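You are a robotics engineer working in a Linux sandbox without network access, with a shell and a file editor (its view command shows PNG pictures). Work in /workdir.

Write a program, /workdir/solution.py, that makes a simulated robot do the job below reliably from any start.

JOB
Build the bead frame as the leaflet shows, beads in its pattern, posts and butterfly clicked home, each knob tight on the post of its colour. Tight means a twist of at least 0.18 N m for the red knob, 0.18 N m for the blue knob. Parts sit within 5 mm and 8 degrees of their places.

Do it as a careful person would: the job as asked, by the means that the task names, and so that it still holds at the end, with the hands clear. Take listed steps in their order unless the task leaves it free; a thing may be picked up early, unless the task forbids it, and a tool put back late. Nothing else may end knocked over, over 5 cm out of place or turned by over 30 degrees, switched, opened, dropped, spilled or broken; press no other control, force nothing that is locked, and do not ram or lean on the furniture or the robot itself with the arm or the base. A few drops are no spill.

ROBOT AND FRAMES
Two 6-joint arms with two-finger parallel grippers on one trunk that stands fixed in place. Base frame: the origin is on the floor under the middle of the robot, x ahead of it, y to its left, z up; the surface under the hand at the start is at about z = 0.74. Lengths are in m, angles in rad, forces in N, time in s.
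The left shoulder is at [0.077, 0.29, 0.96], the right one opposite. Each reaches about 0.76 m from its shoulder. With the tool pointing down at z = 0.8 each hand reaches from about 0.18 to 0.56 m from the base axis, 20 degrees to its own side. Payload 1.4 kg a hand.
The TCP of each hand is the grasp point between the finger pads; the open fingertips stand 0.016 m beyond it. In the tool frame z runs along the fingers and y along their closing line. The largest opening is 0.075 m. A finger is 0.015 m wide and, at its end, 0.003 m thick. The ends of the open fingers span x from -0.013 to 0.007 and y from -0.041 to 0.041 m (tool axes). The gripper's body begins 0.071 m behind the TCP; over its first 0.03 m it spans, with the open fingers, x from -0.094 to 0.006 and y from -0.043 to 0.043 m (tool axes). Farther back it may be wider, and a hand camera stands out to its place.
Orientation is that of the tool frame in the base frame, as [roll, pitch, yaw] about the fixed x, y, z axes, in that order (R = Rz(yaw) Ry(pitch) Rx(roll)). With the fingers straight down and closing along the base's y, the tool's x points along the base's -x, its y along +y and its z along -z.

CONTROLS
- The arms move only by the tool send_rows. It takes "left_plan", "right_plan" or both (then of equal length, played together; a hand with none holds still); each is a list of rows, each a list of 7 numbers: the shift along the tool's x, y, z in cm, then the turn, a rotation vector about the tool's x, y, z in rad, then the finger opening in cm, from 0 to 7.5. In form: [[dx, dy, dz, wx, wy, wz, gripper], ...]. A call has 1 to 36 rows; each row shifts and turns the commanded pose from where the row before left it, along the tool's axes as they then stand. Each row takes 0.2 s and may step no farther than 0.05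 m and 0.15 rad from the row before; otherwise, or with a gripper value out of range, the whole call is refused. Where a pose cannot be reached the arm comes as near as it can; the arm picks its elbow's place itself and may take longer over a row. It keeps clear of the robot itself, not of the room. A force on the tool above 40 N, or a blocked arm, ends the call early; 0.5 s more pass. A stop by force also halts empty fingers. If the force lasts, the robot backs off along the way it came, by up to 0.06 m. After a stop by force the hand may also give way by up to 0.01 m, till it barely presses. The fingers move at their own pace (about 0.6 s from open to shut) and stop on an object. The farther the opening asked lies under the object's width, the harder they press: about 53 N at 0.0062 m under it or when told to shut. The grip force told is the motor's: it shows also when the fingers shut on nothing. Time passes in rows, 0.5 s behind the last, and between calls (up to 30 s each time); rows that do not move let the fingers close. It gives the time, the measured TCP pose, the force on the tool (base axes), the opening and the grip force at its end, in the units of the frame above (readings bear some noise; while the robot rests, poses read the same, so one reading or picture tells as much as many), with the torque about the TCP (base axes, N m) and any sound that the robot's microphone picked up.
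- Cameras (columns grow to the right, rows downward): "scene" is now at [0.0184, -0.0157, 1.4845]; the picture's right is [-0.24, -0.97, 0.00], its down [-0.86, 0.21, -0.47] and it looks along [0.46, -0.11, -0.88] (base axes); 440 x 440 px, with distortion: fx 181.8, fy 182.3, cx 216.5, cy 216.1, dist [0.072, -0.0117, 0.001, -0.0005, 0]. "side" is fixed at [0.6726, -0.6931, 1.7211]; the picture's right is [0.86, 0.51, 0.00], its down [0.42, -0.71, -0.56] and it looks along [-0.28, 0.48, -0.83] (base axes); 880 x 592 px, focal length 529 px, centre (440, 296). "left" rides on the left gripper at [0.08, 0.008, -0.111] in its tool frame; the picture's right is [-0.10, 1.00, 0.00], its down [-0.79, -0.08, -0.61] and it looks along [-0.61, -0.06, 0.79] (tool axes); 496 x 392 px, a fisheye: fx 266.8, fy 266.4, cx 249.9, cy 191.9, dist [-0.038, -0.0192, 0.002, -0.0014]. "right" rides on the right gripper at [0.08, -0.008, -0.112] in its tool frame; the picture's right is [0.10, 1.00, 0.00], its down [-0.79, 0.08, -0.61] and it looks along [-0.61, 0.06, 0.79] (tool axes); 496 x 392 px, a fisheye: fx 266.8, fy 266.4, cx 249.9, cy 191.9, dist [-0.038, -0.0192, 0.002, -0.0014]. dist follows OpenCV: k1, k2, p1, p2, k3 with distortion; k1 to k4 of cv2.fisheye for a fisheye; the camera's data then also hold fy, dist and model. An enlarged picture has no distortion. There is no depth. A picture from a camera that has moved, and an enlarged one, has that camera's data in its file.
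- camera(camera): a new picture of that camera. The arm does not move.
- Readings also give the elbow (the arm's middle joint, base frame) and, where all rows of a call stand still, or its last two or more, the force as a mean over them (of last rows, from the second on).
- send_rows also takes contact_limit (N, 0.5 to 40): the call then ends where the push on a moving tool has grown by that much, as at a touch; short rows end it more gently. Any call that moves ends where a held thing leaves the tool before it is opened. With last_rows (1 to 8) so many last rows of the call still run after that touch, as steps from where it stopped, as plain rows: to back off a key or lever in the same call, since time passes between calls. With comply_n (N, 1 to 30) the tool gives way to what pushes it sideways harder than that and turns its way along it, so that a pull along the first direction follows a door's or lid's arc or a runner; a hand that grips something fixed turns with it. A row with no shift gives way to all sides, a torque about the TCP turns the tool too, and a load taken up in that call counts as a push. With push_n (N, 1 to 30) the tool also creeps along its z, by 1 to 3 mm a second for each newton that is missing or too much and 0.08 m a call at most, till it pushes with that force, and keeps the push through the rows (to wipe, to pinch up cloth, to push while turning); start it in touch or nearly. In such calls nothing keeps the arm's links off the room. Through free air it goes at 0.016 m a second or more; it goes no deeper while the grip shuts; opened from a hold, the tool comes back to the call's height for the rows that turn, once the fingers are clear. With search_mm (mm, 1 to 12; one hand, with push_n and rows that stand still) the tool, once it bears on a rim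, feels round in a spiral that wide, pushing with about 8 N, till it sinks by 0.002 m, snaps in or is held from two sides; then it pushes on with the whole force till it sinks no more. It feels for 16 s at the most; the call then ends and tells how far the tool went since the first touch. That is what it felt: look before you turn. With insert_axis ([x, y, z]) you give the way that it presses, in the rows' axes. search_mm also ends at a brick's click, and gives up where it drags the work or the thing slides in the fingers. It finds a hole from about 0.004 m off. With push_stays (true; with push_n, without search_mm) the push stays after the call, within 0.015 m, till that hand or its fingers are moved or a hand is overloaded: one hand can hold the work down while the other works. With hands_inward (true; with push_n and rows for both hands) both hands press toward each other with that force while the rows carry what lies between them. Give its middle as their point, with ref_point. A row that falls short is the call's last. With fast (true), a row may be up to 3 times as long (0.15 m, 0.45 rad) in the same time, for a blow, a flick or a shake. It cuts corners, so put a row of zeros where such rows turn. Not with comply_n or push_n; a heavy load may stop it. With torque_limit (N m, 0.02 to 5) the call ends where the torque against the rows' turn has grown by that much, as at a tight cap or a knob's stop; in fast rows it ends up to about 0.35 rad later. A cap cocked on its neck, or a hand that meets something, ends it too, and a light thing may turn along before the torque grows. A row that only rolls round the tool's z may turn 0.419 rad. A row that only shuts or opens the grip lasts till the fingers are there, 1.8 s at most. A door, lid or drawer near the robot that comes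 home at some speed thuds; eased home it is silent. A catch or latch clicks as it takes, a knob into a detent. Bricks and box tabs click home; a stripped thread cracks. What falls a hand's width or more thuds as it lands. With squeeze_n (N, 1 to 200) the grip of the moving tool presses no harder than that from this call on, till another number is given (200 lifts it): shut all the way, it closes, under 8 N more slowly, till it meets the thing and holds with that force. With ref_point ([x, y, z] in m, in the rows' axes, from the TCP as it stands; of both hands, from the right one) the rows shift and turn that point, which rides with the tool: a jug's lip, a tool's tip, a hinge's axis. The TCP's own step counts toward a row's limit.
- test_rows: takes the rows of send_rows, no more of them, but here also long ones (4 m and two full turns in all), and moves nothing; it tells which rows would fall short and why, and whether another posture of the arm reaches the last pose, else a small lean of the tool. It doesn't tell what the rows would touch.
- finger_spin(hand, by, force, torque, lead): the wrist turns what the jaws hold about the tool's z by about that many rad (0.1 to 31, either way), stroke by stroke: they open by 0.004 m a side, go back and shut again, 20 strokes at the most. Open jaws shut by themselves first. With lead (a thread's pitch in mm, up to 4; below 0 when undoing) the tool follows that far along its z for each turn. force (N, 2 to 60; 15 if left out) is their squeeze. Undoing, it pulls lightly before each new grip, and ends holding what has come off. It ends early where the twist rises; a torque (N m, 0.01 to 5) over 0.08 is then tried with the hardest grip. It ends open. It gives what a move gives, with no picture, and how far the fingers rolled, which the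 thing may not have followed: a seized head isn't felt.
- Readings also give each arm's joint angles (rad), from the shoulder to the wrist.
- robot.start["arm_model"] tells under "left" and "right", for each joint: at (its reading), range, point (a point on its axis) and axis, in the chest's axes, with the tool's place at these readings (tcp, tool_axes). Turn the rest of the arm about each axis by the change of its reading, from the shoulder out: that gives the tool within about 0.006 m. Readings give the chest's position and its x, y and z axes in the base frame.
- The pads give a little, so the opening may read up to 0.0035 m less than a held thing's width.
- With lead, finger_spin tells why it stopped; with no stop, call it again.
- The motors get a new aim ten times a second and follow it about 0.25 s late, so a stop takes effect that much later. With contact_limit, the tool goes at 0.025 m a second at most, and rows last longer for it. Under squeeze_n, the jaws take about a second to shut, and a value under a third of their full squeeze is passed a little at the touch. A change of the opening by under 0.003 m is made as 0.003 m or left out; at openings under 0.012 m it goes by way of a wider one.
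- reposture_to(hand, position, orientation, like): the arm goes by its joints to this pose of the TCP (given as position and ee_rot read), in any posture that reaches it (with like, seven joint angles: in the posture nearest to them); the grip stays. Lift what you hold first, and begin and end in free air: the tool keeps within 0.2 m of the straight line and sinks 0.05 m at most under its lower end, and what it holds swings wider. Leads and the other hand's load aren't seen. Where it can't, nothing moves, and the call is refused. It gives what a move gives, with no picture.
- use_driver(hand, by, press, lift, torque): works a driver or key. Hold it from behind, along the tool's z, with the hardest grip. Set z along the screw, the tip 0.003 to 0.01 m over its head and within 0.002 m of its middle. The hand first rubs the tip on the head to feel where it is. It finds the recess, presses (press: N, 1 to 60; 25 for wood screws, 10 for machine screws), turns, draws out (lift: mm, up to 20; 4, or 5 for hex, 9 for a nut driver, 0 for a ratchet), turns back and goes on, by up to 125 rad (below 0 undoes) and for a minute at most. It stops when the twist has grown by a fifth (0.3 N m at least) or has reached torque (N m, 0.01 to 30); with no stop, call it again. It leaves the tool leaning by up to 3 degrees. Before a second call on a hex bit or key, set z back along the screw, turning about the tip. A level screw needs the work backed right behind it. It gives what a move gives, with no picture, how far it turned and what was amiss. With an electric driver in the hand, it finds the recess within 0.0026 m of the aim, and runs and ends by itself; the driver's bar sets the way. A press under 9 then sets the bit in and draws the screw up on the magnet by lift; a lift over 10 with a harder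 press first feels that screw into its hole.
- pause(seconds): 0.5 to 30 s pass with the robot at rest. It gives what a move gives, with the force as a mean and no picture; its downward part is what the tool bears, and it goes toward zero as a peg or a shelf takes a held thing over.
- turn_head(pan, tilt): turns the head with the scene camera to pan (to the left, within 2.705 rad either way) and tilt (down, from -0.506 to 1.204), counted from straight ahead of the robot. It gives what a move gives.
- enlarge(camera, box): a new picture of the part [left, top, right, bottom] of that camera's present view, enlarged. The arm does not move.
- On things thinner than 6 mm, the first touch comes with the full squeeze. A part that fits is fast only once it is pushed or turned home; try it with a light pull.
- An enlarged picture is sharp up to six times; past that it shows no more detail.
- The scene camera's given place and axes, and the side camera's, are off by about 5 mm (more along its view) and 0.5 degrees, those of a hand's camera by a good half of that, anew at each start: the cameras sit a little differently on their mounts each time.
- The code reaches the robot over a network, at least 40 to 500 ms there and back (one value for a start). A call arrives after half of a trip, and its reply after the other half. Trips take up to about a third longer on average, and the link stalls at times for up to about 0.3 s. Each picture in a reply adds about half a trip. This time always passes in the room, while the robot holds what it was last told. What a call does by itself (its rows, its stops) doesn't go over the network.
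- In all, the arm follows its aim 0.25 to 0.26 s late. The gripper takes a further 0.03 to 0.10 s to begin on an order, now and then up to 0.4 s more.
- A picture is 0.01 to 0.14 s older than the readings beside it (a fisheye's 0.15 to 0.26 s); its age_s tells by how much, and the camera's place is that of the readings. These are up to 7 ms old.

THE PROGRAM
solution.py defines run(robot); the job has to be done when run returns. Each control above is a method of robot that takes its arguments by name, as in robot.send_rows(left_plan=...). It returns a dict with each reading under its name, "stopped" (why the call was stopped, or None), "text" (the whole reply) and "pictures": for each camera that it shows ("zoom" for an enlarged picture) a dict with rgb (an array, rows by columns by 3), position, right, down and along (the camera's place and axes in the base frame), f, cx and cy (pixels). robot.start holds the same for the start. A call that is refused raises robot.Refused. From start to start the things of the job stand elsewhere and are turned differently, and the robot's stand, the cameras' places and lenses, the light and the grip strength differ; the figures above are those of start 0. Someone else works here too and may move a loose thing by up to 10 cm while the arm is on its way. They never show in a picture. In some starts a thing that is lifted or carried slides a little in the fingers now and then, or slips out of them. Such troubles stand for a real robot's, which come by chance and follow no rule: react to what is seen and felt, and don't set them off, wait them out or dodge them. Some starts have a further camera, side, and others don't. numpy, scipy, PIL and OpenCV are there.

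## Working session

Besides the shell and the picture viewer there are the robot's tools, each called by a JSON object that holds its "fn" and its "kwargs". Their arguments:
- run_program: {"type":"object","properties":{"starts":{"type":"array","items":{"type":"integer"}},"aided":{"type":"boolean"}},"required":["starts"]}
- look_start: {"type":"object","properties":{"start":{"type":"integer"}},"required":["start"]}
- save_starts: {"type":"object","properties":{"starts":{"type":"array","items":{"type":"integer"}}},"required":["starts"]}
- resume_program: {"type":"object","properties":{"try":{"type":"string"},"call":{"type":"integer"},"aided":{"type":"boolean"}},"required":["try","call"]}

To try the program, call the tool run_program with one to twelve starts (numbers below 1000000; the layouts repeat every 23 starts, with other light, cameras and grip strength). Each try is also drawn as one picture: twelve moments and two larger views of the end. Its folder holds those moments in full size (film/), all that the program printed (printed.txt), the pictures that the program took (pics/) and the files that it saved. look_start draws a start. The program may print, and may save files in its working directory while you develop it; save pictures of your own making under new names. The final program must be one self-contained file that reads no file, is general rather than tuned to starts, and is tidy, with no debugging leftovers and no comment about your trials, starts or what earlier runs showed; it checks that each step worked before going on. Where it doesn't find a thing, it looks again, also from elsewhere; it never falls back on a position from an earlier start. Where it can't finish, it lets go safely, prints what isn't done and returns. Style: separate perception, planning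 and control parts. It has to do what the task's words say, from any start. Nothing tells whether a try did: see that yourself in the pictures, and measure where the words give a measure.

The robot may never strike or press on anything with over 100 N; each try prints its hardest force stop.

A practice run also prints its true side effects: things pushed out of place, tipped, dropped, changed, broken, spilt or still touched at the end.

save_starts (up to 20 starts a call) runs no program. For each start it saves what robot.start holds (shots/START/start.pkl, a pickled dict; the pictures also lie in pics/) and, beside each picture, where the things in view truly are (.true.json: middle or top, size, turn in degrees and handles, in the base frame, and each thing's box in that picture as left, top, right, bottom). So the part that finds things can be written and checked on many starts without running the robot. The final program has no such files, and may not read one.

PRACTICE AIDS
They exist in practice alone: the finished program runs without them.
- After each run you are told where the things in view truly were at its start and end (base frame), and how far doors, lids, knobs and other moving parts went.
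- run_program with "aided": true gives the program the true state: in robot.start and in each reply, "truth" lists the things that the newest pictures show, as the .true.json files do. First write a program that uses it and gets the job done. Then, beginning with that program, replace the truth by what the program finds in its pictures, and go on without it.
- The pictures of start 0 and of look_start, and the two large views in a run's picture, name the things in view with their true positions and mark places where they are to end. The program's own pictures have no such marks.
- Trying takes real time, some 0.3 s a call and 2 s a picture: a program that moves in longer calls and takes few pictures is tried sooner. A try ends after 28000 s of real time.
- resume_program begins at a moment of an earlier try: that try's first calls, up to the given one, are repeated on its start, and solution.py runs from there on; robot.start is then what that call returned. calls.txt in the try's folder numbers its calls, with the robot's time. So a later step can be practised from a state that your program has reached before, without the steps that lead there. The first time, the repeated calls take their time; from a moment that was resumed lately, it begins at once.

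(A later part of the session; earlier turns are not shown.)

```bash
cd /workdir; cat src/i_job.py; cat dev/hooks.py; cat build.sh
```

```text
# ======================================================================================
# The job.
# ======================================================================================

TWIST = 0.36                             # what a knob is tightened to: twice the twist asked for, as its reading is rough


class Aim:
    """A held part on its way down to its seat. The offset is what touches have taught."""

    def __init__(self, arm, base, step, seat):
        self.arm, self.base, self.step, self.seat, self.offset = arm, base, step, seat, np.zeros(3)

    def tool(self, height):
        """The tool's pose that holds the part so far above its seat."""
        return frame(self.offset + Z * height) @ self.base.pose @ self.seat @ inverse(self.arm.load.pose)

    @property
    def miss(self):
        """From the seat to the part, at the end that goes in."""
        thing = self.arm.load.thing
        foot = thing.shape.centre * (1 - np.sign(self.seat[2, 2]))
        return apply(thing.pose, foot) - apply(self.base.pose @ self.seat, foot) - self.offset

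    @property
    def wide(self):
        """The level miss, at the worse end of a long part."""
        turn_miss = difference(self.arm.pose, self.tool(0))[5]
        return np.linalg.norm(self.miss[:2]) + abs(turn_miss) * self.arm.load.thing.shape.corners[:, 0].max()

    @property
    def height(self):
        return self.miss[2]

    def learn(self, height):
        """The part has touched at this height. Pictures leave most doubt along the line of sight."""
        sight = unit((self.arm.pose @ self.arm.model.mount)[:3, 3] - apply(self.base.pose @ self.seat, Z * 0))
        self.offset = self.offset + sight * (self.height - height) / max(sight[2], 0.4)


class Job(Workshop):
    def __init__(self, robot):
        super().__init__(robot)
        self.steps, self.done = [], 0

    def persist(self, action, *arguments, tries=6):
        """Does the action, recovering and beginning it again when it runs into trouble."""
        for attempt in range(tries):
            try:
                if attempt and self.base:
                    self.recover()
                return action(*arguments)
            except (Trouble, self.robot.Refused) as trouble:
                print(f"Trouble: {trouble}.")
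        raise Trouble("the same step has failed again and again")

    def do(self):
        self.persist(self.survey, tries=3)
        self.steps = building_steps(self.pattern)
        self.persist(self.calibrate, 6)
        self.margin = 0.02
        self.persist(self.look_again)
        self.persist(self.set_up_base)
        self.persist(self.calibrate, 3)
        for step in self.steps:
            self.persist(self.build, step)
            self.done += 1

    # ---- getting things ready ----

    def holder(self):
        return next((arm for arm in self.arms.values() if arm.load), None)

    def shift_thing(self, plan):
        if plan is None:
            raise Trouble("a thing that has to be moved is out of reach")
        self.put_down(self.take(plan), plan.end)

    def empty_hand(self):
        """Puts what is held on a free place of the table."""
        arm = self.holder()
        if arm:
            load = arm.load
            self.check_load(arm)
            pose = resting_place(self.models, arm.hand, load, self.others(load.thing), self.table)
            if pose is None:
                raise Trouble(f"there is no place to put the {load.thing.kind}")
            self.put_down(arm, pose)

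    def set_up_base(self):
        """Puts the base where both hands can work on it from above."""
        self.empty_hand()
        sites = building_sites(self.models, self.base, self.things, self.table)
        if not sites:
            raise Trouble("there is no room to build in")
        site, in_way = sites[0]
        for thing in in_way:
            goal = next(step for step in self.steps if step.kind == thing.kind).goal(site)
            self.shift_thing(stopover(self.models, thing, self.others(thing), self.table, goal, [Thing("base", site)]))
        self.shift_thing(Planner(self.models, self.base, self.others(self.base)).transfer(Goal([site], 0.02)))

    def fetch(self, step):
        """Gets a part for the step into a hand that can build it in."""
        goal, arm = step.goal(self.base.pose), self.holder()
        if arm and arm.load.thing.kind == step.kind and self.check_load(arm) and self.end_for(arm, goal) is not None:
            return arm
        self.empty_hand()
        for _ in range(4):
            loose = sorted(self.loose(step.kind), key=lambda thing: reaches(self.models, thing.centre).min())
            plans = [plan for thing in loose if (plan := Planner(self.models, thing, self.others(thing)).transfer(goal))]
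            if plans:
                return self.take(min(plans, key=lambda plan: plan.cost))
            if not loose:
                break
            self.shift_thing(next(filter(None, (
                stopover(self.models, thing, self.others(thing), self.table, goal) for thing in loose)), None))
        raise Trouble(f"no {step.kind} can be brought to its place")

    # ---- aiming ----

    def end_for(self, arm, goal):
        load = arm.load
        return Planner(self.models, load.thing, self.others(load.thing)).best_end(arm.hand, inverse(load.pose), load.width, goal)

    def hover(self, arm, step):
        """Brings the load to above its place, and measures it and the frame."""
        goal = step.goal(self.base.pose)
        for _ in range(2):
            end = self.end_for(arm, goal)
            if end is None:
                raise Trouble(f"the {step.kind} sits too far askew in the hand")
            aim = Aim(arm, self.base, step, inverse(self.base.pose) @ end)
            tool, before = aim.tool(goal.rise + 0.016), arm.load.pose
            if step.kind != "rail":
                tool = showing_pose(self.room(arm), tool, arm.load, self.others(arm.load.thing), self.base.pose[:3, 1])
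            self.travel(arm, arm.model.solve(tool))
            self.check_load(arm)
            if gap(before, arm.load.pose)[0] < 0.008 and gap(before, arm.load.pose)[1] < 0.1:
                break
        if not self.sight(aim):
            raise Trouble("the frame is not where it was seen")
        return aim

    def sight(self, aim, just_seen=False):
        """Measures the frame under the load. The rail hides it from the hand's camera, so the head's looks at both."""
        if aim.step.kind == "rail":
            return self.check_frame("scene", just_seen) and self.watch_load(aim.arm)
        return self.check_frame(aim.arm.hand, just_seen)

    def align(self, aim):
        """Sinks to just above the first touch, looking and correcting on the way."""
        arm, rise = aim.arm, aim.step.depth + HOVER
        arm.creep(aim.tool(rise + 0.010), aim.tool(rise + 0.006))
        for extra in (0.002, 0.0, -0.001, -0.002):
            self.sight(aim, True)
            if extra == 0 and aim.step.kind != "rail":
                self.check_load(arm)
            log('  miss', mm(np.r_[aim.miss, difference(arm.pose, aim.tool(0))[3:]]))
            if extra <= 0 and aim.wide < (0.0015 if aim.step.slide else 0.0008):
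                break
            arm.creep(aim.tool(rise + extra))

    def aim_at_rod(self, aim):
        """A rod leans a little in its hole; this aims a bead at its top."""
        rod = min((thing for thing in self.things if thing.kind == "rod"),
                  key=lambda thing: np.linalg.norm(thing.centre - (self.base.pose @ aim.seat)[:3, 3]))
        foot, top = sorted(apply(rod.pose, np.outer((0, ROD_LENGTH), Z)), key=lambda point: point[2])
        pose = self.examine(aim.arm.hand, rod, spread(rod.pose, [0.0003] * 3, (0.015, 0.015, 0.001), pivot=foot + Z * ROD_DEPTH / 2))
        if pose is not None:
            aim.offset = np.clip(apply(pose @ inverse(rod.pose), top) - top, -0.004, 0.004) * (1, 1, 0)

    # ---- building in ----

    def bear_down(self, aim, height, force=5):
        """Sinks with a light push till the part goes no farther or is at this height."""
        for _ in range(5):
            before = aim.height
            aim.arm.press(force, rows=int(np.clip((before - height) / 0.002, 4, 16)))
            log('  bear', mm(np.r_[aim.miss, 0, 0, 0]))
            if before - aim.height < 0.001 or aim.height < height + 0.002 and aim.step.slide:
                break

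    def draw_out(self, aim):
        aim.arm.glide(raised(aim.arm.pose, max(0.004, aim.step.depth + HOVER + 0.008 - aim.height)), step=0.008)

    def plug_in(self, aim):
        """Sets a part into its hole, or over its stud, as far as a light push takes it."""
        step = aim.step
        for _ in range(5):
            self.align(aim)
            self.bear_down(aim, step.short - 0.002)
            if step.short + 0.003 < aim.height < step.depth - 0.006:
                self.bear_down(aim, step.short, 9)
            if aim.height < step.short + min(0.005, (step.depth - step.short) / 2):
                return
            aim.learn(step.depth - 0.0005)
            log('LEARNED', aim.offset * 1000)
            self.draw_out(aim)
            self.check_load(aim.arm)
        raise Trouble(f"the {step.kind} does not go in")

    def thread_on(self, aim):
        """Puts a bead over its rod, and takes it down as far as the hand has room."""
        arm, step, load = aim.arm, aim.step, aim.arm.load
        for _ in range(4):
            self.aim_at_rod(aim)
            self.align(aim)
            self.bear_down(aim, step.depth - 0.016)
            if aim.height > step.depth - 0.010:
                arm.press(6, 6)
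                self.bear_down(aim, step.depth - 0.016)
            if aim.height < step.depth - 0.010:
                break
            self.draw_out(aim)
            self.check_load(arm)
        else:
            raise Trouble(f"the {step.kind} does not go over the rod")
        planner = Planner(self.models, load.thing, self.others(load.thing))
        height = planner.descent(arm.hand, inverse(load.pose), load.width, self.base.pose @ aim.seat, step.goal(self.base.pose))[1]
        aim.offset = np.zeros(3)
        arm.glide(aim.tool(min(height, step.depth - 0.02) + 0.002), step=0.005, contact_limit=14)
        log('  release', mm(np.r_[aim.miss, 0, 0, 0]), height)

    def click_home(self, aim, snaps):
        """Pushes harder and harder till the part is heard to snap in."""
        arm, start = aim.arm, aim.arm.pose
        for force in (12, 17, 22, 26, 30):
            if arm.snaps > snaps or np.linalg.norm(difference(arm.pose, start)[:2]) > 0.006:
                break
            arm.press(force)
            log('  click', force, mm(np.r_[aim.miss, 0, 0, 0]))
        arm.press(1)
        if arm.snaps == snaps:
            raise Trouble(f"the {aim.step.kind} has not clicked home")

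    def set_in(self, step):
        """Fetches a part and puts it in its place; a knob is left on the start of its thread, still in the fingers."""
        arm = self.fetch(step)
        aim, snaps = self.hover(arm, step), arm.snaps
        try:
            (self.thread_on if step.slide else self.plug_in)(aim)
            if step.kind.endswith(("post", "butterfly")):
                self.click_home(aim, snaps)
        except Trouble:
            if arm.width > arm.load.width - 0.008:
                self.draw_out(aim)
            raise
        step.part = arm.load.thing
        step.part.seat = raised(aim.seat, step.short * step.kind.endswith("knob"))
        self.set_base(self.base.pose)
        if step.kind.endswith("knob"):
            arm.load = None
        else:
            self.let_go(arm)
        return arm

    def grip_knob(self, arm, knob):
        """Shuts the fingers on a knob on its stud, with the wrist wound back for a stroke."""
        arm.fingers(0.050)
        if np.linalg.norm(arm.pose[:3, 3] - knob.centre) > 0.03:
            tools = about_knob(knob, np.arange(0, 360, 10) * DEG)
            tool = tools[np.argmax(arm.model.slack(arm.model.solve(tools)))]
            self.travel(arm, arm.model.solve(raised(tool, 0.03)))
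            self.follow_knob(arm, knob)
            arm.creep(*between(arm.pose, stroke(arm.model, knob, arm.pose, 1)[0], 3))
        arm.glide(*stroke(arm.model, knob, arm.pose, 1)[::2], swing=0.14)
        self.follow_knob(arm, knob)
        arm.creep(stroke(arm.model, knob, arm.pose, 1)[0])
        arm.fingers(0)

    def follow_knob(self, arm, knob):
        """Measures how far down the knob has come, and where it has taken the frame."""
        pose = self.examine(arm.hand, knob, spread(knob.pose, [0.003] * 3, (0.006, 0.006, 0.3), pivot=knob.centre))
        if pose is None:
            raise Trouble(f"the {knob.kind} is not to be seen on its stud")
        knob.seat = flat(*knob.seat[:2, 3], heading(inverse(self.base.pose) @ pose), pose[2, 3] - self.base.pose[2, 3])
        self.set_base(shift(*(pose - knob.pose)[:2, 3]) @ self.base.pose)

    def tighten(self, arm, knob, drag):
        """Turns on in small steps while the twist rises; true if it has got high enough."""
        twists = [0.0]
        for tool in stroke(arm.model, knob, arm.pose, -1)[1:13]:
            twists.append(arm.glide(tool)[arm.hand + "_moment"][2] - drag)
            log('  twist', round(twists[-1], 2))
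            if np.mean(twists[-2:]) > TWIST or len(twists) > 4 and np.mean(twists[-3:]) < 0.08:
                break
        return np.mean(twists[-2:]) > (TWIST if len(twists) < 13 else 0.75 * TWIST)

    def screw_tight(self, arm, step):
        """Turns the knob down stroke by stroke till it is tight."""
        knob, drags = step.part, [0.1]
        for number in range(24):
            if number or arm.opening:
                self.grip_knob(arm, knob)
            height = knob.seat[2, 3] - step.seat[2, 3]
            push = {"push_n": 3} if height > step.short - 0.002 else {}
            reply = arm.glide(*stroke(arm.model, knob, arm.pose, -1)[::2], swing=0.14, torque_limit=0.22, **push)
            log('  stroke', round(height * 1000, 2), bool(reply['stopped']), reply[arm.hand + "_moment"][2])
            if not reply["stopped"]:
                drags.append(reply[arm.hand + "_moment"][2])
            elif height < 0.004 and self.tighten(arm, knob, np.clip(np.median(drags), 0.04, 0.25)):
                arm.fingers(0.050)
                self.back_away(arm, 0.03)
                knob.seat = frame(step.seat[:3, 3], knob.seat[:3, :3])
                return
        raise Trouble(f"the {knob.kind} does not get tight")

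    def build(self, step):
        """Does one step of the leaflet, or what is left of it after a mishap."""
        if step.part and sum(thing.kind == step.kind for thing in self.things) < KIT[step.kind]:
            self.things.append(step.part)
        if step.part in self.things:
            arm = min(self.arms.values(), key=lambda arm: arm.model.reach(step.part.centre))
        else:
            arm = self.set_in(step)
        try:
            if step.kind.endswith("knob"):
                self.screw_tight(arm, step)
            self.inspect(arm, step)
        except Trouble:
            self.things.remove(step.part)
            raise

    def inspect(self, arm, step):
        """Looks whether the part, now let go, sits in its place."""
        part = step.part
        for _ in self.viewpoints(arm, part, 3):
            if self.check_frame(arm.hand) and self.find_again(arm, part):
                off = part.centre - apply(self.base.pose @ step.seat, part.shape.centre)
                log('RESULT', part.kind, mm(np.r_[off, 0, 0, 0]))
                self.set_base(self.base.pose)
                if np.abs(off).max() < 0.005:
                    return
        raise Trouble(f"the {part.kind} is not in its place")

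    def wind_up(self):
        """Leaves the hands empty and clear, and says what is left to do."""
        for action in [self.empty_hand] + [functools.partial(self.park, arm) for arm in self.arms.values()]:
            try:
                action()
            except (Trouble, self.robot.Refused) as trouble:
                print(f"Trouble: {trouble}.")
        left = [step.kind for step in self.steps[self.done:]] if self.steps else ["everything"]
        print("Not built in: " + ", ".join(left) + "." if left else "The bead frame is built.")


def run(robot):
    job = Job(robot)
    try:
        job.do()
    except Trouble as trouble:
        print(f"Giving up: {trouble}.")
    job.wind_up()
# ---------------- dev hooks (not part of the final program) ----------------
import pickle, time, traceback, base64, zlib
from PIL import Image
np.set_printoptions(precision=4, suppress=True, linewidth=200)
LOGF = open('log.txt', 'w'); CALLS = [0, 0.0]; VIEWS = []
def log(*a):
    LOGF.write(f'[{CALLS[0]} {CALLS[1]:.0f}s] ' + ' '.join(str(x) for x in a) + '\n'); LOGF.flush()
def mm(d): return '(' + ' '.join(f'{v*1000:.1f}' for v in d[:3]) + ' | ' + ' '.join(f'{v/DEG:.1f}' for v in d[3:]) + ')'
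class Spy:
    def __init__(s, r): s.__dict__['r'] = r
    def __getattr__(s, n):
        f = getattr(s.r, n)
        if n in ('start', 'Refused'): return f
        def g(**k):
            r = f(**k); CALLS[0] += 1; CALLS[1] = r.get('t', CALLS[1])
            if 'truth' in r: watch(r['truth'])
            extra = [l for l in r['text'].split('\n') if l and not l.startswith(('left', 'right', 't:', 'chest', 'head'))]
            opts = {a: b for a, b in k.items() if not a.endswith('_plan') and a != 'insert_axis'}
            if n not in ('enlarge', 'camera', 'turn_head') and (extra or r['stopped']):
                h = k.get('hand') or ('left' if 'left_plan' in k else 'right')
                log('  call', n, h, opts, 'F', r.get(h + '_ft_force'), 'w', r.get(h + '_width'), ' / '.join(extra)[:420])
            return r
        return g
_fit = fit_outline; QUIET = [False]
def overlay(view, solids, poses):
    im = np.ascontiguousarray(np.clip(view.rgb, 0, 255).astype(np.uint8))
    for pose, col in poses:
        for s in solids:
            if view.local(apply(pose, s.corners))[:, 2].min() > 0.01:
                cv2.polylines(im, [np.round(np.clip(view.silhouette(pose, s), -3000, 3000) * 8).astype(np.int32)], True, col, 1, cv2.LINE_AA, 3)
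    return im
def kind_of(solids):
    return next((k for k, s in SHAPES.items() if solids[0] is s.solids[0]), '?')
def keep(view, tag, **k):
    VIEWS.append(dict(tag=tag, rgb=np.clip(view.raw, 0, 255).astype(np.uint8), focal=view.focal, middle=view.middle, pose=view.pose, **k))
    pickle.dump(VIEWS, open('views.pkl', 'wb'))
_vinit = View.__init__
def vinit(s, rgb, *a, **k): _vinit(s, rgb, *a, **k); s.raw = rgb
View.__init__ = vinit
def traced(cls, *names):
    for n in names:
        def wrap(f, n=n):
            def g(s, *a, **k):
                log(n, *[getattr(x, 'kind', getattr(x, 'hand', '')) for x in a]); return f(s, *a, **k)
            return g
        setattr(cls, n, wrap(getattr(cls, n)))
def checkpoint(w, tag=''):
    class P(pickle.Pickler):
        def persistent_id(s, o):
            if isinstance(o, Spy): return 'robot'
            if isinstance(o, Shape): return next(k for k, v in SHAPES.items() if v is o)
            if isinstance(o, type) and o.__name__ in globals(): return 'class ' + o.__name__
    import io
    for l in w.cameras.lenses.values(): l['rgb'] = np.zeros(l['rgb'].shape[:2] + (0,), np.uint8)
    f = io.BytesIO(); P(f, 2).dump(w); open(f'ck{CALLS[0]:04d}.pkl', 'wb').write(f.getvalue()); log('CHECKPOINT', tag)
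def restore(robot, blob, call):
    import io
    class U(pickle.Unpickler):
        def persistent_load(s, k): return robot if k == 'robot' else globals()[k[6:]] if k.startswith('class ') else SHAPES[k]
    CALLS[0] = call
    return U(io.BytesIO(zlib.decompress(base64.b64decode(blob)))).load()
def snap(w, name, points, pad, tag):
    v = w.cameras.look(name, points, pad); Image.fromarray(np.clip(v.raw, 0, 255).astype(np.uint8)).save(f's{CALLS[0]:04d}_{tag}.jpg', quality=90); return v
_locate = locate
def locate(view, solids, pose, doubt, others=(), turns=(0,)):
    f = _locate(view, solids, pose, doubt, others, turns); k = kind_of(solids)
    log('  fit', k, mm(difference(f.pose, pose)), f'sup {f.support:.2f} n {f.seen}')
    Image.fromarray(overlay(view, solids, [(pose, (255, 0, 255)), (f.pose, (0, 255, 255))])).save(f'f{CALLS[0]:04d}_{k.replace(" ", "")}.jpg', quality=88)
    return f
RESUME = None
TRACEF = open('trace.txt', 'w'); _finish = Arm.finish
def finish(s, reply, options):
    r = read_pose(reply, s.hand)
    TRACEF.write(f"[{CALLS[0]}] {s.hand} at {r[:3,3].round(4)} read-cmd {mm(difference(r, s.command))} trim {mm(s.trim)} F {reply[s.hand+'_ft_force']} M {reply[s.hand+'_moment']} w {reply[s.hand+'_width']} {'PUSH' if 'push_n' in options else ''} {'STOP' if reply['stopped'] else ''}\n"); TRACEF.flush()
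    return _finish(s, reply, options)
Arm.finish = finish
_refine = Workshop.refine
def refine(s, name, solids, pose, others, doubt, start, otherwise=None):
    views = s.cameras.close_ups(name, [(start, solid) for solid in solids], others)
    f = views and fit_outline(views, solids, pose, doubt, others, 8.0, start); k = kind_of(solids)
    if f:
        log('  refine', k, len(views), mm(difference(f.pose, start)), f'sup {f.support:.2f} n {f.seen:.0f} z {f.pose[2,3]:.4f}')
        Image.fromarray(np.hstack([overlay(v, solids, [(f.pose, (0, 255, 255))]) for v in views])).save(f'r{CALLS[0]:04d}_{k.replace(" ", "")}.jpg', quality=85)
    return f.pose if f and f.support > 0.55 else otherwise
Workshop.refine = refine
def side_snap(w, points, tag, pad=0.0):
    if not hasattr(side_snap, 'p'): side_snap.p = w.robot.camera(camera='side')['pictures']['side']
    p = side_snap.p; v = View(p['rgb'], p['f'], (p['cx'], p['cy']), given_pose(p)); px = v.pixels(points)
    c = (px.min(0)+px.max(0))/2; h = max(np.ptp(px, axis=0).max()/2, 40)
    z = w.robot.enlarge(camera='side', box=[int(x) for x in (*c-h, *c+h)])['pictures']['zoom']
    Image.fromarray(z['rgb']).save(f's{CALLS[0]:04d}_{tag}.jpg', quality=92)
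TRUTH = {}
def watch(things):
    for name in {t['name'] for t in things}:
        for t in (t for t in things if t['name'] == name):
            c = np.array(t['centre']); known = TRUTH.setdefault(name, [])
            if not any(np.linalg.norm(c - k) < 0.004 for k in known):
                known.append(c)
                if CALLS[0] > 30: log('    truth', name, t['centre'], 'yaw', t.get('yaw'), 'tilt', t.get('tilt'))
_print = print
def print(*a): log('PRINT', *a); (_print(*a) if not str(a[0]).startswith('Trouble') else None)
_build = Job.build
def build(s, step):
    log('BUILD', s.done, step.kind); _build(s, step); s.done += 1; checkpoint(s, 'built %d' % s.done); s.done -= 1
Job.build = build
traced(Workshop, 'take', 'put_down', 'recover', 'look_again', 'calibrate')
traced(Job, 'hover', 'set_up_base', 'empty_hand')
_la = Workshop.look_again
def look_again(s):
    old = list(s.things); _la(s)
    log('  gone', [(t.kind, t.centre.round(3).tolist()) for t in old if t not in s.things], 'new', [(t.kind, t.centre.round(3).tolist(), round(lean(t.pose) / DEG), round(t.merit, 2)) for t in s.things if t not in old],
        'missing', [k for k, n in KIT.items() if sum(t.kind == k for t in s.things) < n], 'base', s.base.pose[:2, 3], round(heading(s.base.pose) / DEG, 1))
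    top = LAST_TOP[0]; im = np.ascontiguousarray(np.clip(top.rgb, 0, 255).astype(np.uint8))
    for b in bodies_of(s.things): cv2.polylines(im, [np.round(np.clip(top.silhouette(*b), -3000, 3000) * 8).astype(np.int32)], True, (0, 255, 255), 1, cv2.LINE_AA, 3)
    Image.fromarray(im).save(f't{CALLS[0]:04d}_top.jpg', quality=88)
Workshop.look_again = look_again
LAST_TOP = [None]; _top_view = top_view
def top_view(*a, **k): LAST_TOP[0] = _top_view(*a, **k); return LAST_TOP[0]
_take = Workshop.take
def take(s, plan):
    t = plan.thing.pose @ plan.grasp
    log('  plan', plan.hand, plan.thing.kind, plan.thing.centre.round(3), 'slant', round(np.arccos(-t[2, 2]) / DEG), 'cost', round(plan.cost, 1), 'to', plan.end[:3, 3].round(3)); return _take(s, plan)
Workshop.take = take
_run = run
def run(robot):
    t0 = time.time()
    try:
        if RESUME:
            job = restore(Spy(robot), *RESUME)
            for t in job.things: t.__dict__.setdefault('failed_grasps', [])
            if 'patch' in globals(): patch(job)
            try:
                for step in job.steps[job.done:]:
                    job.persist(job.build, step); job.done += 1
            except Trouble as trouble: print('Giving up', trouble)
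            job.wind_up()
        else: _run(Spy(robot))
    except Exception:
        log(traceback.format_exc()); _print(traceback.format_exc()[-400:])
    log('real', round(time.time() - t0), 'cpu', round(time.process_time()))
#!/bin/bash
# ./build.sh [dev files] [runs/X/ckNNNN.pkl]: joins src/*.py into solution.py (and dev/sol.py for offline tests)
cd /workdir
python3 - "$@" <<'PY'
import sys,glob,base64,zlib
s='\n\n'.join(open(f).read().rstrip('\n')+'\n' for f in sorted(glob.glob('src/*.py')))
open('dev/sol.py','w').write(s)
if sys.argv[1:]!=['-n']:
    for f in sys.argv[1:]:
        if f.endswith('.pkl'): s+=f"\nRESUME=({base64.b64encode(zlib.compress(open(f,'rb').read()))!r},{int(f[-8:-4])})\n"
        else: s+='\n\n'+open(f).read()
    open('solution.py','w').write(s)
    compile(s,'solution.py','exec')
PY
```

```bash
cd /workdir; cat src/f_planning.py
```

```text
# ======================================================================================
# Planning: clearances, paths, grasps, and where to put things.
# ======================================================================================

ROOMY, TIGHT = 0.013, 0.0015             # clearance in free moves, and the least next to a part
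SPARE = 0.009                            # between an open finger and the part it is about to take
JOINT_LEVERS = np.array([0.45, 0.45, 0.35, 0.22, 0.16, 0.12])
FINGER_SKIN = np.vstack([skin(gripper_solids(0)[2:3], 0.006), skin(gripper_solids(0)[3:4], 0.010)])
HAND_SKIN = {hand: np.vstack([skin(PALM, 0.013), skin(camera_solids(hand), 0.008)]) for hand in SIDES}
TRUNK = {hand: trunk_bodies(hand) for hand in SIDES}


def strain(model, tools):
    """A cost for tool poses that bring joints near the ends of their ranges; infinite beyond them."""
    margin = model.slack(model.solve(tools))
    return np.where(margin > 0.05, 3 * np.clip(1 - margin / 0.3, 0, 1) ** 2, np.inf)


def raised(poses, height):
    return shift(z=height) @ poses


class Room:
    """What one arm has to keep clear of, with its fingers so far open and perhaps a load (thing, pose in the tool)."""

    def __init__(self, model, things, opening, load=None, margin=ROOMY):
        self.model, self.margin, self.far = model, margin, margin + 0.012
        finger = FINGER_SKIN + Y * opening / 2
        self.points = np.vstack([finger, finger * (1, -1, 1), HAND_SKIN[model.hand]]
                                + ([apply(load[1], load[0].shape.skin)] if load else []))
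        self.bodies = bodies_of(things) + TRUNK[model.hand]
        boxes = np.array([apply(pose, solid.bounds) for pose, solid in self.bodies])
        self.low, self.high = boxes.min(1) - self.far, boxes.max(1) + self.far

    def clearance(self, joints):
        """The distance to the nearest obstacle for each posture."""
        tools, (_, elbow, end, wrist, motor) = forward(self.model.hand, joints)
        links = [elbow + (end - elbow) * t for t in (0.3, 0.5, 0.7, 0.85, 1)] + [(end + wrist) / 2, wrist, motor]
        tools, links = self.model.root @ tools, apply(self.model.root, np.stack(links, 1))
        least = np.full(len(joints), self.far)
        for points, radius in ((apply(tools, self.points), 0.0), (links, 0.053)):
            low, high = points.min(1) - radius, points.max(1) + radius
            least = np.minimum(least, low[:, 2] - TABLE)
            close = ((low[None] < self.high[:, None]) & (high[None] > self.low[:, None])).all(-1)
            for i in np.flatnonzero(close.any(1)):
                (pose, solid), rows = self.bodies[i], np.flatnonzero(close[i])
                some = points[rows]
                row, column = np.nonzero(((some > self.low[i] - radius) & (some < self.high[i] + radius)).all(-1))
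                np.minimum.at(least, rows[row], solid.distance(apply(inverse(pose), some[row, column])) - radius)
        return least

    def clearance_at(self, tools):
        """The same for tool poses; negative where one is out of reach."""
        joints = self.model.solve(np.reshape(tools, (-1, 4, 4)))
        return np.where(self.model.slack(joints) > 0.03, self.clearance(joints), -1)

    def way_out(self, tool, least=0.03, ways=None):
        """The end of a straight move from a tight place into the open, or None."""
        back = -tool[:3, 2]
        steps = np.r_[0, 0.006, np.arange(0.012, 0.14, 0.012)]
        for way in ways or (back, Z, unit(back + Z), unit(back + tool[:3, 0]), tool[:3, 0]):
            tools = np.array([frame(way * step) @ tool for step in steps])
            clear = self.clearance_at(tools[:7])
            if not (clear[-1] > ROOMY and least <= steps[6]) and clear[1:].min() > 0:
                clear = np.r_[clear, self.clearance_at(tools[7:])]
            passable = np.cumprod(clear >= min(clear[0] - 0.0005, 0.003)) > 0
            free = np.flatnonzero(passable & (clear > ROOMY) & (steps[:len(clear)] >= least))
            if len(free):
                return tools[free[0]]
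        return None

    def path(self, start, goal):
        """Postures that lead from start to goal through the open, or None."""
        ends = self.clearance(np.array([start, goal])) - 0.001

        def free(joints):
            allowed = np.full(len(joints), self.margin)
            for end, clear in zip((start, goal), ends):
                away = np.linalg.norm((joints - end) * JOINT_LEVERS, axis=1)
                allowed = np.minimum(allowed, clear + 0.03 * away + 0.12 * np.maximum(away - 0.08, 0))
            return self.clearance(joints) >= allowed

        def passable(a, b):
            joints = np.linspace(a, b, int(np.linalg.norm((a - b) * JOINT_LEVERS) / 0.010) + 2)
            return free(joints[2::5]).all() and free(joints).all() if len(joints) > 2 else True

        if passable(start, goal):
            return np.array([start, goal])
        random = np.random.default_rng(0)
        nodes, verdicts = np.array([start, goal]), {(0, 1): False}
        exits = self.model.solve(np.array([
            frame(way * step) @ tool for tool in self.model.tool(nodes) for step in (0.03, 0.06, 0.09)
            for way in (Z, -tool[:3, 2], tool[:3, 0], -tool[:3, 0], unit(Z + tool[:3, 0]), unit(Z - tool[:3, 0]))]))
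        nodes = np.vstack([nodes, exits[(self.model.slack(exits) > 0.05) & free(exits)]])
        for scatter in (0.15, 0.25, 0.35, 0.5, 0.7):
            more = start + (goal - start) * np.clip(random.uniform(-0.2, 1.2, (90, 1)), 0, 1)
            more = more + random.normal(size=more.shape) * scatter * (0.7, 1, 1, 1, 0.5, 1)
            more = more[self.model.slack(more) > 0.1]
            nodes = np.vstack([nodes, more[self.clearance(more) > self.margin + 0.005]]) if len(more) else nodes
            lengths = np.linalg.norm((nodes[:, None] - nodes) * JOINT_LEVERS, axis=2) + 0.02
            for _ in range(70):
                for (i, j), good in verdicts.items():
                    lengths[i, j] = lengths[j, i] = lengths[i, j] * good
                before = dijkstra(lengths, indices=0, return_predecessors=True)[1]
                if before[1] < 0:
                    break
                route = [1]
                while route[0] != 0:
                    route.insert(0, before[route[0]])
                for edge in (tuple(sorted(pair)) for pair in zip(route, route[1:])):
                    if edge not in verdicts:
                        verdicts[edge] = passable(nodes[edge[0]], nodes[edge[1]])
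                    if not verdicts[edge]:
                        break
                else:
                    return nodes[route]
        return None


@functools.lru_cache
def grasps_of(kind):
    """All ways to hold a part: the tool's poses in its frame, the widths between the pads, and costs."""
    poses, widths, costs = [], [], []
    angles = np.arange(0, 360, 5) * DEG
    for (point, axis, width, cost), sign in itertools.product(SHAPES[kind].pinches, (1, -1)):
        down = -Z if abs(axis[2]) < 0.5 else X
        axes = np.c_[np.cross(sign * axis, down), sign * axis, down] @ spins(1, angles)
        for short, extra in ((0, 0), (0.005, 0.4), (0.009, 1.5), (0.0125, 3)):
            poses += [frame(point - short * a[:, 2], a) for a in axes]
            widths += [width] * len(axes)
            costs += [cost + extra] * len(axes)
    poses, costs = np.array(poses), np.array(costs)
    if SHAPES[kind].centre[2] > 0.05:                           # the camera should see past a tall part to its foot
        eyes = unit(apply(poses, CAMERA_PLACE[None])[:, 0])
        costs += 4 * np.clip(1 - np.hypot(eyes[:, 0], eyes[:, 1]) / 0.3, 0, 1)
    return poses, np.array(widths), costs


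def slant_cost(tools):
    slant = np.arccos(np.clip(-tools[..., 2, 2], -1, 1))
    return np.where(slant < 70 * DEG, slant ** 2, np.inf)


class Goal:
    """Where a part is to go: its equal end poses, how far above them it comes in, and how far it may slide down."""

    def __init__(self, poses, rise, slide=0.0, upright_tool=False, costs=None):
        self.poses, self.rise, self.slide, self.upright_tool = np.array(poses), rise, slide, upright_tool
        self.costs = np.zeros(len(poses)) if costs is None else np.array(costs)


class Transfer:
    """A plan to take a thing with one hand and bring it to one of a goal's poses."""

    def __init__(self, cost, hand, thing, grasp, width, end):
        self.cost, self.hand, self.thing, self.grasp, self.width, self.end = cost, hand, thing, grasp, width, end


def opening_for(width, spare=SPARE):
    return min(WIDEST, width + 2 * spare)


def lift_height(thing):
    """How far a thing must rise to come free of the table, or of the stand it is in."""
    in_stand = thing.kind in STAND_DEPTH and lean(thing.pose) < 0.5
    return STAND_DEPTH[thing.kind] + 0.016 if in_stand else 0.024


def tightness(clearance):
    return 3 * max(0, 1 - clearance / 0.008) ** 2 if clearance > TIGHT else np.inf


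class Planner:
    """Chooses hand and grasp for one thing among the others."""

    def __init__(self, models, thing, others):
        self.models, self.thing, self.others = models, thing, others
        self.grasps, self.widths, self.costs = grasps_of(thing.kind)
        for failed in thing.failed_grasps:
            self.costs = self.costs + 2.0 * (np.einsum("nij,ij->n", self.grasps[:, :3, :3], failed[:3, :3]) > 2.85)
        self.taking, self.placing = {}, {}

    def taking_cost(self, hand, index):
        """The cost of the tightness around a grasp where the thing is now."""
        if (hand, index) not in self.taking:
            tool, width = self.thing.pose @ self.grasps[index], self.widths[index]
            room = Room(self.models[hand], self.others + [self.thing], opening_for(width))
            cost = tightness(room.clearance_at(tool)[0] + (0.002 if width > 0.058 else 0))
            if cost < np.inf:
                lifted = between(tool, raised(tool, lift_height(self.thing)), 2)
                if Room(self.models[hand], self.others, width).clearance_at(lifted).min() < TIGHT or room.way_out(tool) is None:
                    cost = np.inf
            self.taking[hand, index] = cost
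        return self.taking[hand, index]

    def descent(self, hand, grasp, width, end, goal):
        """The cost of bringing the thing down to an end pose, and how far above it the hand has to let go."""
        tool = end @ grasp
        key = (hand, width, goal.rise) + tuple(np.round(tool[:3].ravel(), 4) + 0.0)
        if key not in self.placing:
            heights = np.linspace(goal.rise + 0.008, 0, int(goal.rise / 0.008) + 2)
            room = Room(self.models[hand], self.others, opening_for(width, 0.005))
            clear = room.clearance_at(np.array([raised(tool, h) for h in heights]))
            limits = np.where(heights <= goal.slide, 0.005, TIGHT) if goal.slide else TIGHT
            count = int(np.cumprod(clear > limits).sum())
            cost, above = np.inf, heights[max(count - 1, 0)]
            if count and above <= goal.slide:
                placed = Thing(self.thing.kind, end)
                if Room(self.models[hand], self.others + [placed], opening_for(width, 0.005)).way_out(raised(tool, above), 0.01) is not None:
                    cost = tightness(clear[:count].min()) + 25 * above
            self.placing[key] = cost, above
        return self.placing[key]

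    def end_costs(self, hand, grasps, goal):
        """The costs of posture for each grasp (rows) at each of the goal's poses (columns)."""
        tools = goal.poses[None] @ grasps[:, None]
        costs = slant_cost(tools) + goal.costs
        if goal.upright_tool:
            costs[-tools[..., 2, 2] < np.cos(3 * DEG)] = np.inf
        some = np.isfinite(costs)
        costs[some] += np.maximum(*(strain(self.models[hand], raised(tools[some], h)) for h in (goal.slide, goal.rise + 0.012)))
        return costs

    def transfer(self, goal, hands=SIDES, effort=250):
        """The best direct way to bring the thing to the goal, or None."""
        options = []
        tools = self.thing.pose @ self.grasps
        for hand in hands:
            costs = self.costs + slant_cost(tools)
            usable = np.flatnonzero(np.isfinite(costs) & (tools[:, 2, 3] + 0.016 * tools[:, 2, 2] > TABLE + TIGHT))
            costs[usable] += np.maximum(*(strain(self.models[hand], raised(tools[usable], h)) for h in (0, lift_height(self.thing))))
            usable = usable[np.isfinite(costs[usable])]
            totals = costs[usable, None] + self.end_costs(hand, self.grasps[usable], goal)
            options += [(totals[i, j], hand, usable[i], j) for i, j in zip(*np.nonzero(np.isfinite(totals)))]
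        best, spent = None, len(self.taking) + len(self.placing)
        for cost, hand, index, j in sorted(options):
            work = len(self.taking) + len(self.placing) - spent
            if best and (cost + 25 * max(0, goal.slide - 0.04) > best.cost - 0.1 or work > effort / 3) or work > effort:
                break
            cost += self.taking_cost(hand, index)
            if cost < (best.cost if best else np.inf):
                cost += self.descent(hand, self.grasps[index], self.widths[index], goal.poses[j], goal)[0]
                if cost < (best.cost if best else np.inf):
                    best = Transfer(cost, hand, self.thing, self.grasps[index], self.widths[index], goal.poses[j])
        return best

    def best_end(self, hand, grasp, width, goal):
        """The goal's pose that suits a thing already held by this grasp, or None."""
        costs = self.end_costs(hand, grasp[None], goal)[0]
        totals = [(costs[j] + self.descent(hand, grasp, width, goal.poses[j], goal)[0], j)
                  for j in np.argsort(costs)[:16] if costs[j] < np.inf]
        return goal.poses[min(totals)[1]] if totals and min(totals)[0] < np.inf else None


HOVER = 0.008                            # a part waits this far above the place where it first touches
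RAIL_SEAT = BASE_TOP - TENON + POST_TOP
ROD_TOP = BASE_TOP - ROD_DEPTH + ROD_LENGTH
KNOB_REACH = 0.355                       # from the shoulder, for a hand that points straight down on a knob


class Step:
    """One part to build in, with its seat on the base.

    depth: how far it goes down from its first touch. short: how far above its seat a light push leaves it.
    slide: how far it may slide down by itself.
    """

    def __init__(self, kind, x, z, depth, short=0.0, slide=0.0):
        self.kind, self.seat, self.depth, self.short, self.slide = kind, shift(x, 0, z), depth, short, slide
        self.part = None

    def goal(self, base):
        return Goal(base @ self.seat @ SHAPES[self.kind].twins, self.depth + HOVER, self.slide, "knob" in self.kind)


def building_steps(pattern):
    """The leaflet's steps in their order."""
    steps = [Step("rod", x, BASE_TOP - ROD_DEPTH, ROD_DEPTH) for x in ROD_PLACES]
    for layer, kinds in enumerate(pattern):
        z = BASE_TOP + layer * BEAD_HEIGHT
        steps += [Step(kind, x, z, ROD_TOP - z, slide=ROD_TOP - z - 0.025) for kind, x in zip(kinds, ROD_PLACES)]
    steps += [Step(colour + " post", x, BASE_TOP - TENON, TENON, 0.001) for colour, x in POST_PLACES.items()]
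    steps += [Step("rail", 0, RAIL_SEAT, STUD_TOP - POST_TOP)]
    steps += [Step(colour + " knob", x, RAIL_SEAT + RAIL_HEIGHT, STUD_TOP - POST_TOP - RAIL_HEIGHT, 0.0075)
              for colour, x in POST_PLACES.items()]
    return steps + [Step("butterfly", 0, RAIL_SEAT + RAIL_HEIGHT - PEG, PEG, 0.001)]


KNOB_GRASP = frame(Z * 0.022, DOWN)


def about_knob(knob, yaws):
    """Tool poses that hold the knob from above at these yaws."""
    return np.array([flat(*knob.pose[:2, 3], yaw, knob.pose[2, 3]) @ KNOB_GRASP for yaw in yaws])


def stroke(model, knob, tool, way):
    """Tool poses about the knob, from the tool's yaw to the end of the wrist's range; way is -1 for clockwise."""
    poses = about_knob(knob, heading(tool @ inverse(KNOB_GRASP)) + way * np.arange(0, 4.6, 0.06))
    joints = model.solve(poses)
    roll = joints[:, 5] * np.sign(np.median(np.diff(joints[:, 5])))
    others = model.slack(np.c_[joints[:, :5], np.zeros(len(joints))])
    return poses[:max(1, int(np.cumprod((roll < JOINT_RANGE[5, 1] - 0.2) & (others > 0.03)).sum()))]


def reaches(models, points):
    """The level distances of points from the left and the right shoulder."""
    return np.stack([model.reach(points) for model in models.values()], -1)


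class Floor:
    """A map of how far each cell of the table is from each thing, and from the table's edge."""

    def __init__(self, things, table):
        self.things, self.table = things, table
        self.distances = [self.distance_map(thing) for thing in things]

    @staticmethod
    def cells(points):
        return (points[..., :2] - MAP_CORNER) / CELL

    def distance_map(self, thing):
        free = np.ones(MAP_SIZE[::-1], np.float32)
        for pose, solid in thing.bodies():
            hull = cv2.convexHull(self.cells(apply(pose, solid.corners)).astype(np.float32))
            paint(MAP_SIZE, hull[:, 0], 0, free)
        return cv2.distanceTransform(free.astype(np.uint8), cv2.DIST_L2, 5) * CELL

    def room(self, shape, poses):
        """For each pose of the shape: its distance from each thing, and from the table's edge."""
        level = shape.skin[np.unique(np.round(apply(poses[0], shape.skin)[:, :2] / 0.012), axis=0, return_index=True)[1]]
        points = apply(poses, level)[..., :2]
        column, row = np.moveaxis(np.clip(np.round(self.cells(points)).astype(int), 0, np.array(MAP_SIZE) - 1), -1, 0)
        edge = np.minimum(points - self.table[0], self.table[1] - points).min((1, 2))
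        return np.array([distance[row, column].min(1) for distance in self.distances]).T, edge


def building_sites(models, base, things, table):
    """Poses for the base from which the arms can do every step, the best first, each with the things in its way."""
    others = [thing for thing in things if thing is not base]
    poses = np.array([flat(x, y, yaw * DEG) for yaw in (90, 75, 105, 60, 120) for x in np.arange(0.28, 0.401, 0.01)
                      for y in np.arange(-0.34, 0.341, 0.015)])
    poses = poses @ turn(Z * np.pi * (base.pose[1, 0] < 0))
    floor = Floor(others, table)
    room, edge = floor.room(base.shape, poses)
    fixed = np.array([thing.kind in ("stand", "leaflet") or thing.kind in STAND_DEPTH for thing in others])
    in_way = (room < np.where(fixed, 0.015, 0.020)) | (floor.room(SHAPES["rail"], poses)[0] < 0.06) & ~fixed
    posts = reaches(models, apply(poses, np.outer(list(POST_PLACES.values()), X)))
    rods = reaches(models, apply(poses, np.outer(ROD_PLACES, X))).max(1)
    costs = in_way.sum(1) + 2 * np.abs(poses[:, 0, 0]) + 30 * np.clip(posts.min(2).max(1) - 0.325, 0, 1)
    costs += 40 * np.clip(0.035 - edge, 0, 1) + 40 * np.clip(0.05 - room[:, fixed].min(1), 0, 1)
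    for thing in others:
        taking = reaches(models, thing.centre)
        placing = posts.max(1) if "post" in thing.kind else rods
        if thing.kind not in ("stand", "leaflet") and "knob" not in thing.kind:
            effort = 5 * np.clip(taking - 0.55, 0, 1) + 5 * np.clip(placing - 0.42, 0, 1)
            costs += np.minimum(np.where((taking < 0.68) & (placing < 0.60), effort, np.inf).min(1), 1.5 + 3 * (thing.kind in STAND_DEPTH))
    costs[(edge < 0.012) | (in_way & fixed).any(1) | (posts.min(2).max(1) > KNOB_REACH) | (posts.min((1, 2)) < 0.22)] = np.inf
    return [(poses[i], [thing for thing, hit in zip(others, in_way[i]) if hit]) for i in np.argsort(costs) if costs[i] < np.inf]


def stopover(models, thing, others, table, goal, keep_clear=()):
    """A transfer to a free place on the table from which the thing can go on to the goal, or at least nearer to that."""
    shape, planner = thing.shape, Planner(models, thing, others)
    floor = Floor(others + list(keep_clear), table)
    places = np.array([(x, y) for x in np.arange(0.22, 0.62, 0.02) for y in np.arange(-0.8, 0.6, 0.02)])
    tall = np.array([apply(other.pose, other.shape.corners)[:, 2].max() > TABLE + 0.06 or other in keep_clear
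                     for other in floor.things])
    target = reaches(models, goal.poses[0, :3, 3])
    onward = (np.abs(reaches(models, places) - 0.34) * 8 + 10 * np.clip(target - (KNOB_REACH if goal.upright_tool else 0.47), 0, 1) * (
        10 if goal.upright_tool else 1)).min(1)
    giving = (8 * np.clip(reaches(models, places) - 0.42, 0, 1) + 100 * (reaches(models, places) > 0.66) + 20 * np.clip(
        reaches(models, thing.centre) - max(0.6, reaches(models, thing.centre).min()), 0, 1)).min(1)
    fallback = None
    for rest in sorted((rest for rest in shape.rests if lean(rest) < lean(thing.pose) + 0.5 or len(shape.rests) == 1), key=lean):
        round_ = lean(rest) < 0.1 and shape.order > 4
        yaws = np.arange(0, 360 / shape.order if lean(rest) < 0.1 else 360, 30) * DEG
        options = []
        for yaw in yaws[:1] if round_ else yaws:
            poses = np.array([shift(*place) for place in places]) @ flat(0, 0, yaw) @ rest
            room, edge = floor.room(shape, poses)
            costs = onward + giving + np.linalg.norm(places - thing.centre[:2], axis=1)
            costs += 60 * np.clip(np.where(tall, 0.075, 0.04) - room, 0, 1).max(1) + 50 * np.clip(0.06 - edge, 0, 1)
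            costs[(room < np.where(tall, 0.03, 0.02)).any(1) | (edge < 0.015)] = np.inf
            for _ in range(8):
                options.append((costs.min(), poses[np.argmin(costs)]))
                costs[np.linalg.norm(places - places[np.argmin(costs)], axis=1) < 0.05] = np.inf
        for cost, pose in sorted(options, key=lambda option: option[0])[:16]:
            plan = cost < 50 and planner.transfer(Goal(pose @ shape.twins, 0.02), effort=80)
            if plan and Planner(models, Thing(thing.kind, pose), others + list(keep_clear)).transfer(goal, effort=80):
                return plan
            fallback = fallback or plan
    return fallback or None


def resting_place(models, hand, load, others, table):
    """A free place on the table where the hand can put what it holds, or None."""
    shape, floor, options = load.thing.shape, Floor(others, table), []
    places = np.array([(x, y) for x in np.arange(0.22, 0.62, 0.02) for y in np.arange(-0.8, 0.6, 0.02)])
    places = places[np.abs(models[hand].reach(places) - 0.38) < 0.15]
    for rest, yaw in itertools.product(shape.rests, np.arange(0, 360, 30) * DEG):
        poses = np.array([shift(*place) for place in places]) @ flat(0, 0, yaw) @ rest
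        room, edge = floor.room(shape, poses)
        costs = 5 * np.abs(models[hand].reach(places) - 0.36) + 60 * np.clip(0.07 - np.minimum(room.min(1), edge), 0, 1) + 3 * lean(rest)
        options += [(costs[i], poses[i]) for i in np.argsort(costs)[:12:4] if min(room[i].min(), edge[i]) > 0.015]
    planner = Planner(models, load.thing, others)
    for _, pose in sorted(options, key=lambda option: option[0]):
        end = planner.best_end(hand, inverse(load.pose), load.width, Goal(pose @ shape.twins, 0.02))
        if end is not None:
            return end
    return None


def lookouts(room, points, things, count, farthest=0.45):
    """Varied postures in the open from which the hand's camera sees most of the points."""
    random, target = np.random.default_rng(0), points.mean(0)
    joints = random.uniform((-1.2, -0.2, 0.8, 0.2, 1.2, -1.5), (1.2, 1.3, 2.2, 1.4, 1.95, 1.5), (6000, 6))
    tools = room.model.tool(joints)
    cameras = tools @ room.model.mount
    rays = target - cameras[:, :3, 3]
    distances = np.linalg.norm(rays, axis=1)
    good = ((unit(rays) * cameras[:, :3, 2]).sum(1) > np.cos(32 * DEG)) & (unit(rays)[:, 2] < -0.5) & (distances > 0.16)
    good &= (tools[:, 2, 2] < -0.6) & (tools[:, 0, 3] > 0.2)
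    good = np.flatnonzero(good & (distances < max(farthest, np.min(distances[good], initial=9) + 0.1)))[:250]
    good = good[room.clearance(joints[good]) > room.margin + 0.005] if len(good) else good
    hand, shares = gripper_solids(WIDEST), []
    for i in good:
        seen = unit(apply(inverse(cameras[i]), points))[:, 2] > np.cos(42 * DEG)
        shares.append((seen & ~hidden(cameras[i, :3, 3], points, [(tools[i], s) for s in hand] + bodies_of(things))).mean())
    chosen, shares = [], np.array(shares)
    while len(chosen) < count and shares.max(initial=0) > 0.3:
        apart = np.min([np.linalg.norm((joints[good] - other) * (1, 1, 1, 1, 1, 0.5), axis=1) for other in chosen], 0) if chosen else 0
        best = np.argmax((2 * np.minimum(shares, 0.8) - 2 * distances[good] + np.minimum(apart, 1.0)) - 9 * (shares <= 0.3))
        chosen.append(joints[good[best]])
        shares[best] = 0
    return chosen


def showing_pose(room, tool, load, things, across_base):
    """A pose near the tool's from which the camera sees the load against a background of another colour."""
    options = []
    for offset in (0, 0.04, -0.04, 0.065, -0.065):
        pose = frame(offset * across_base) @ tool
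        if room.clearance_at(between(tool, pose, 6)).min() > 0.008:
            view = View(np.zeros((400, 400, 3)), 200, (200, 200), pose @ room.model.mount, [(pose, s) for s in gripper_solids(load.width)])
            points = outline(view, Thing(load.thing.kind, pose @ load.pose).bodies(), bodies_of(things) + view.blinds)[0]
            low = points[:, 2] < (pose @ load.pose)[2, 3] + 0.02
            options.append(((len(points) + 5 * low.sum()) * (1 - 2 * abs(offset)), offset))
    return frame(max(options, default=(0, 0))[1] * across_base) @ tool
```

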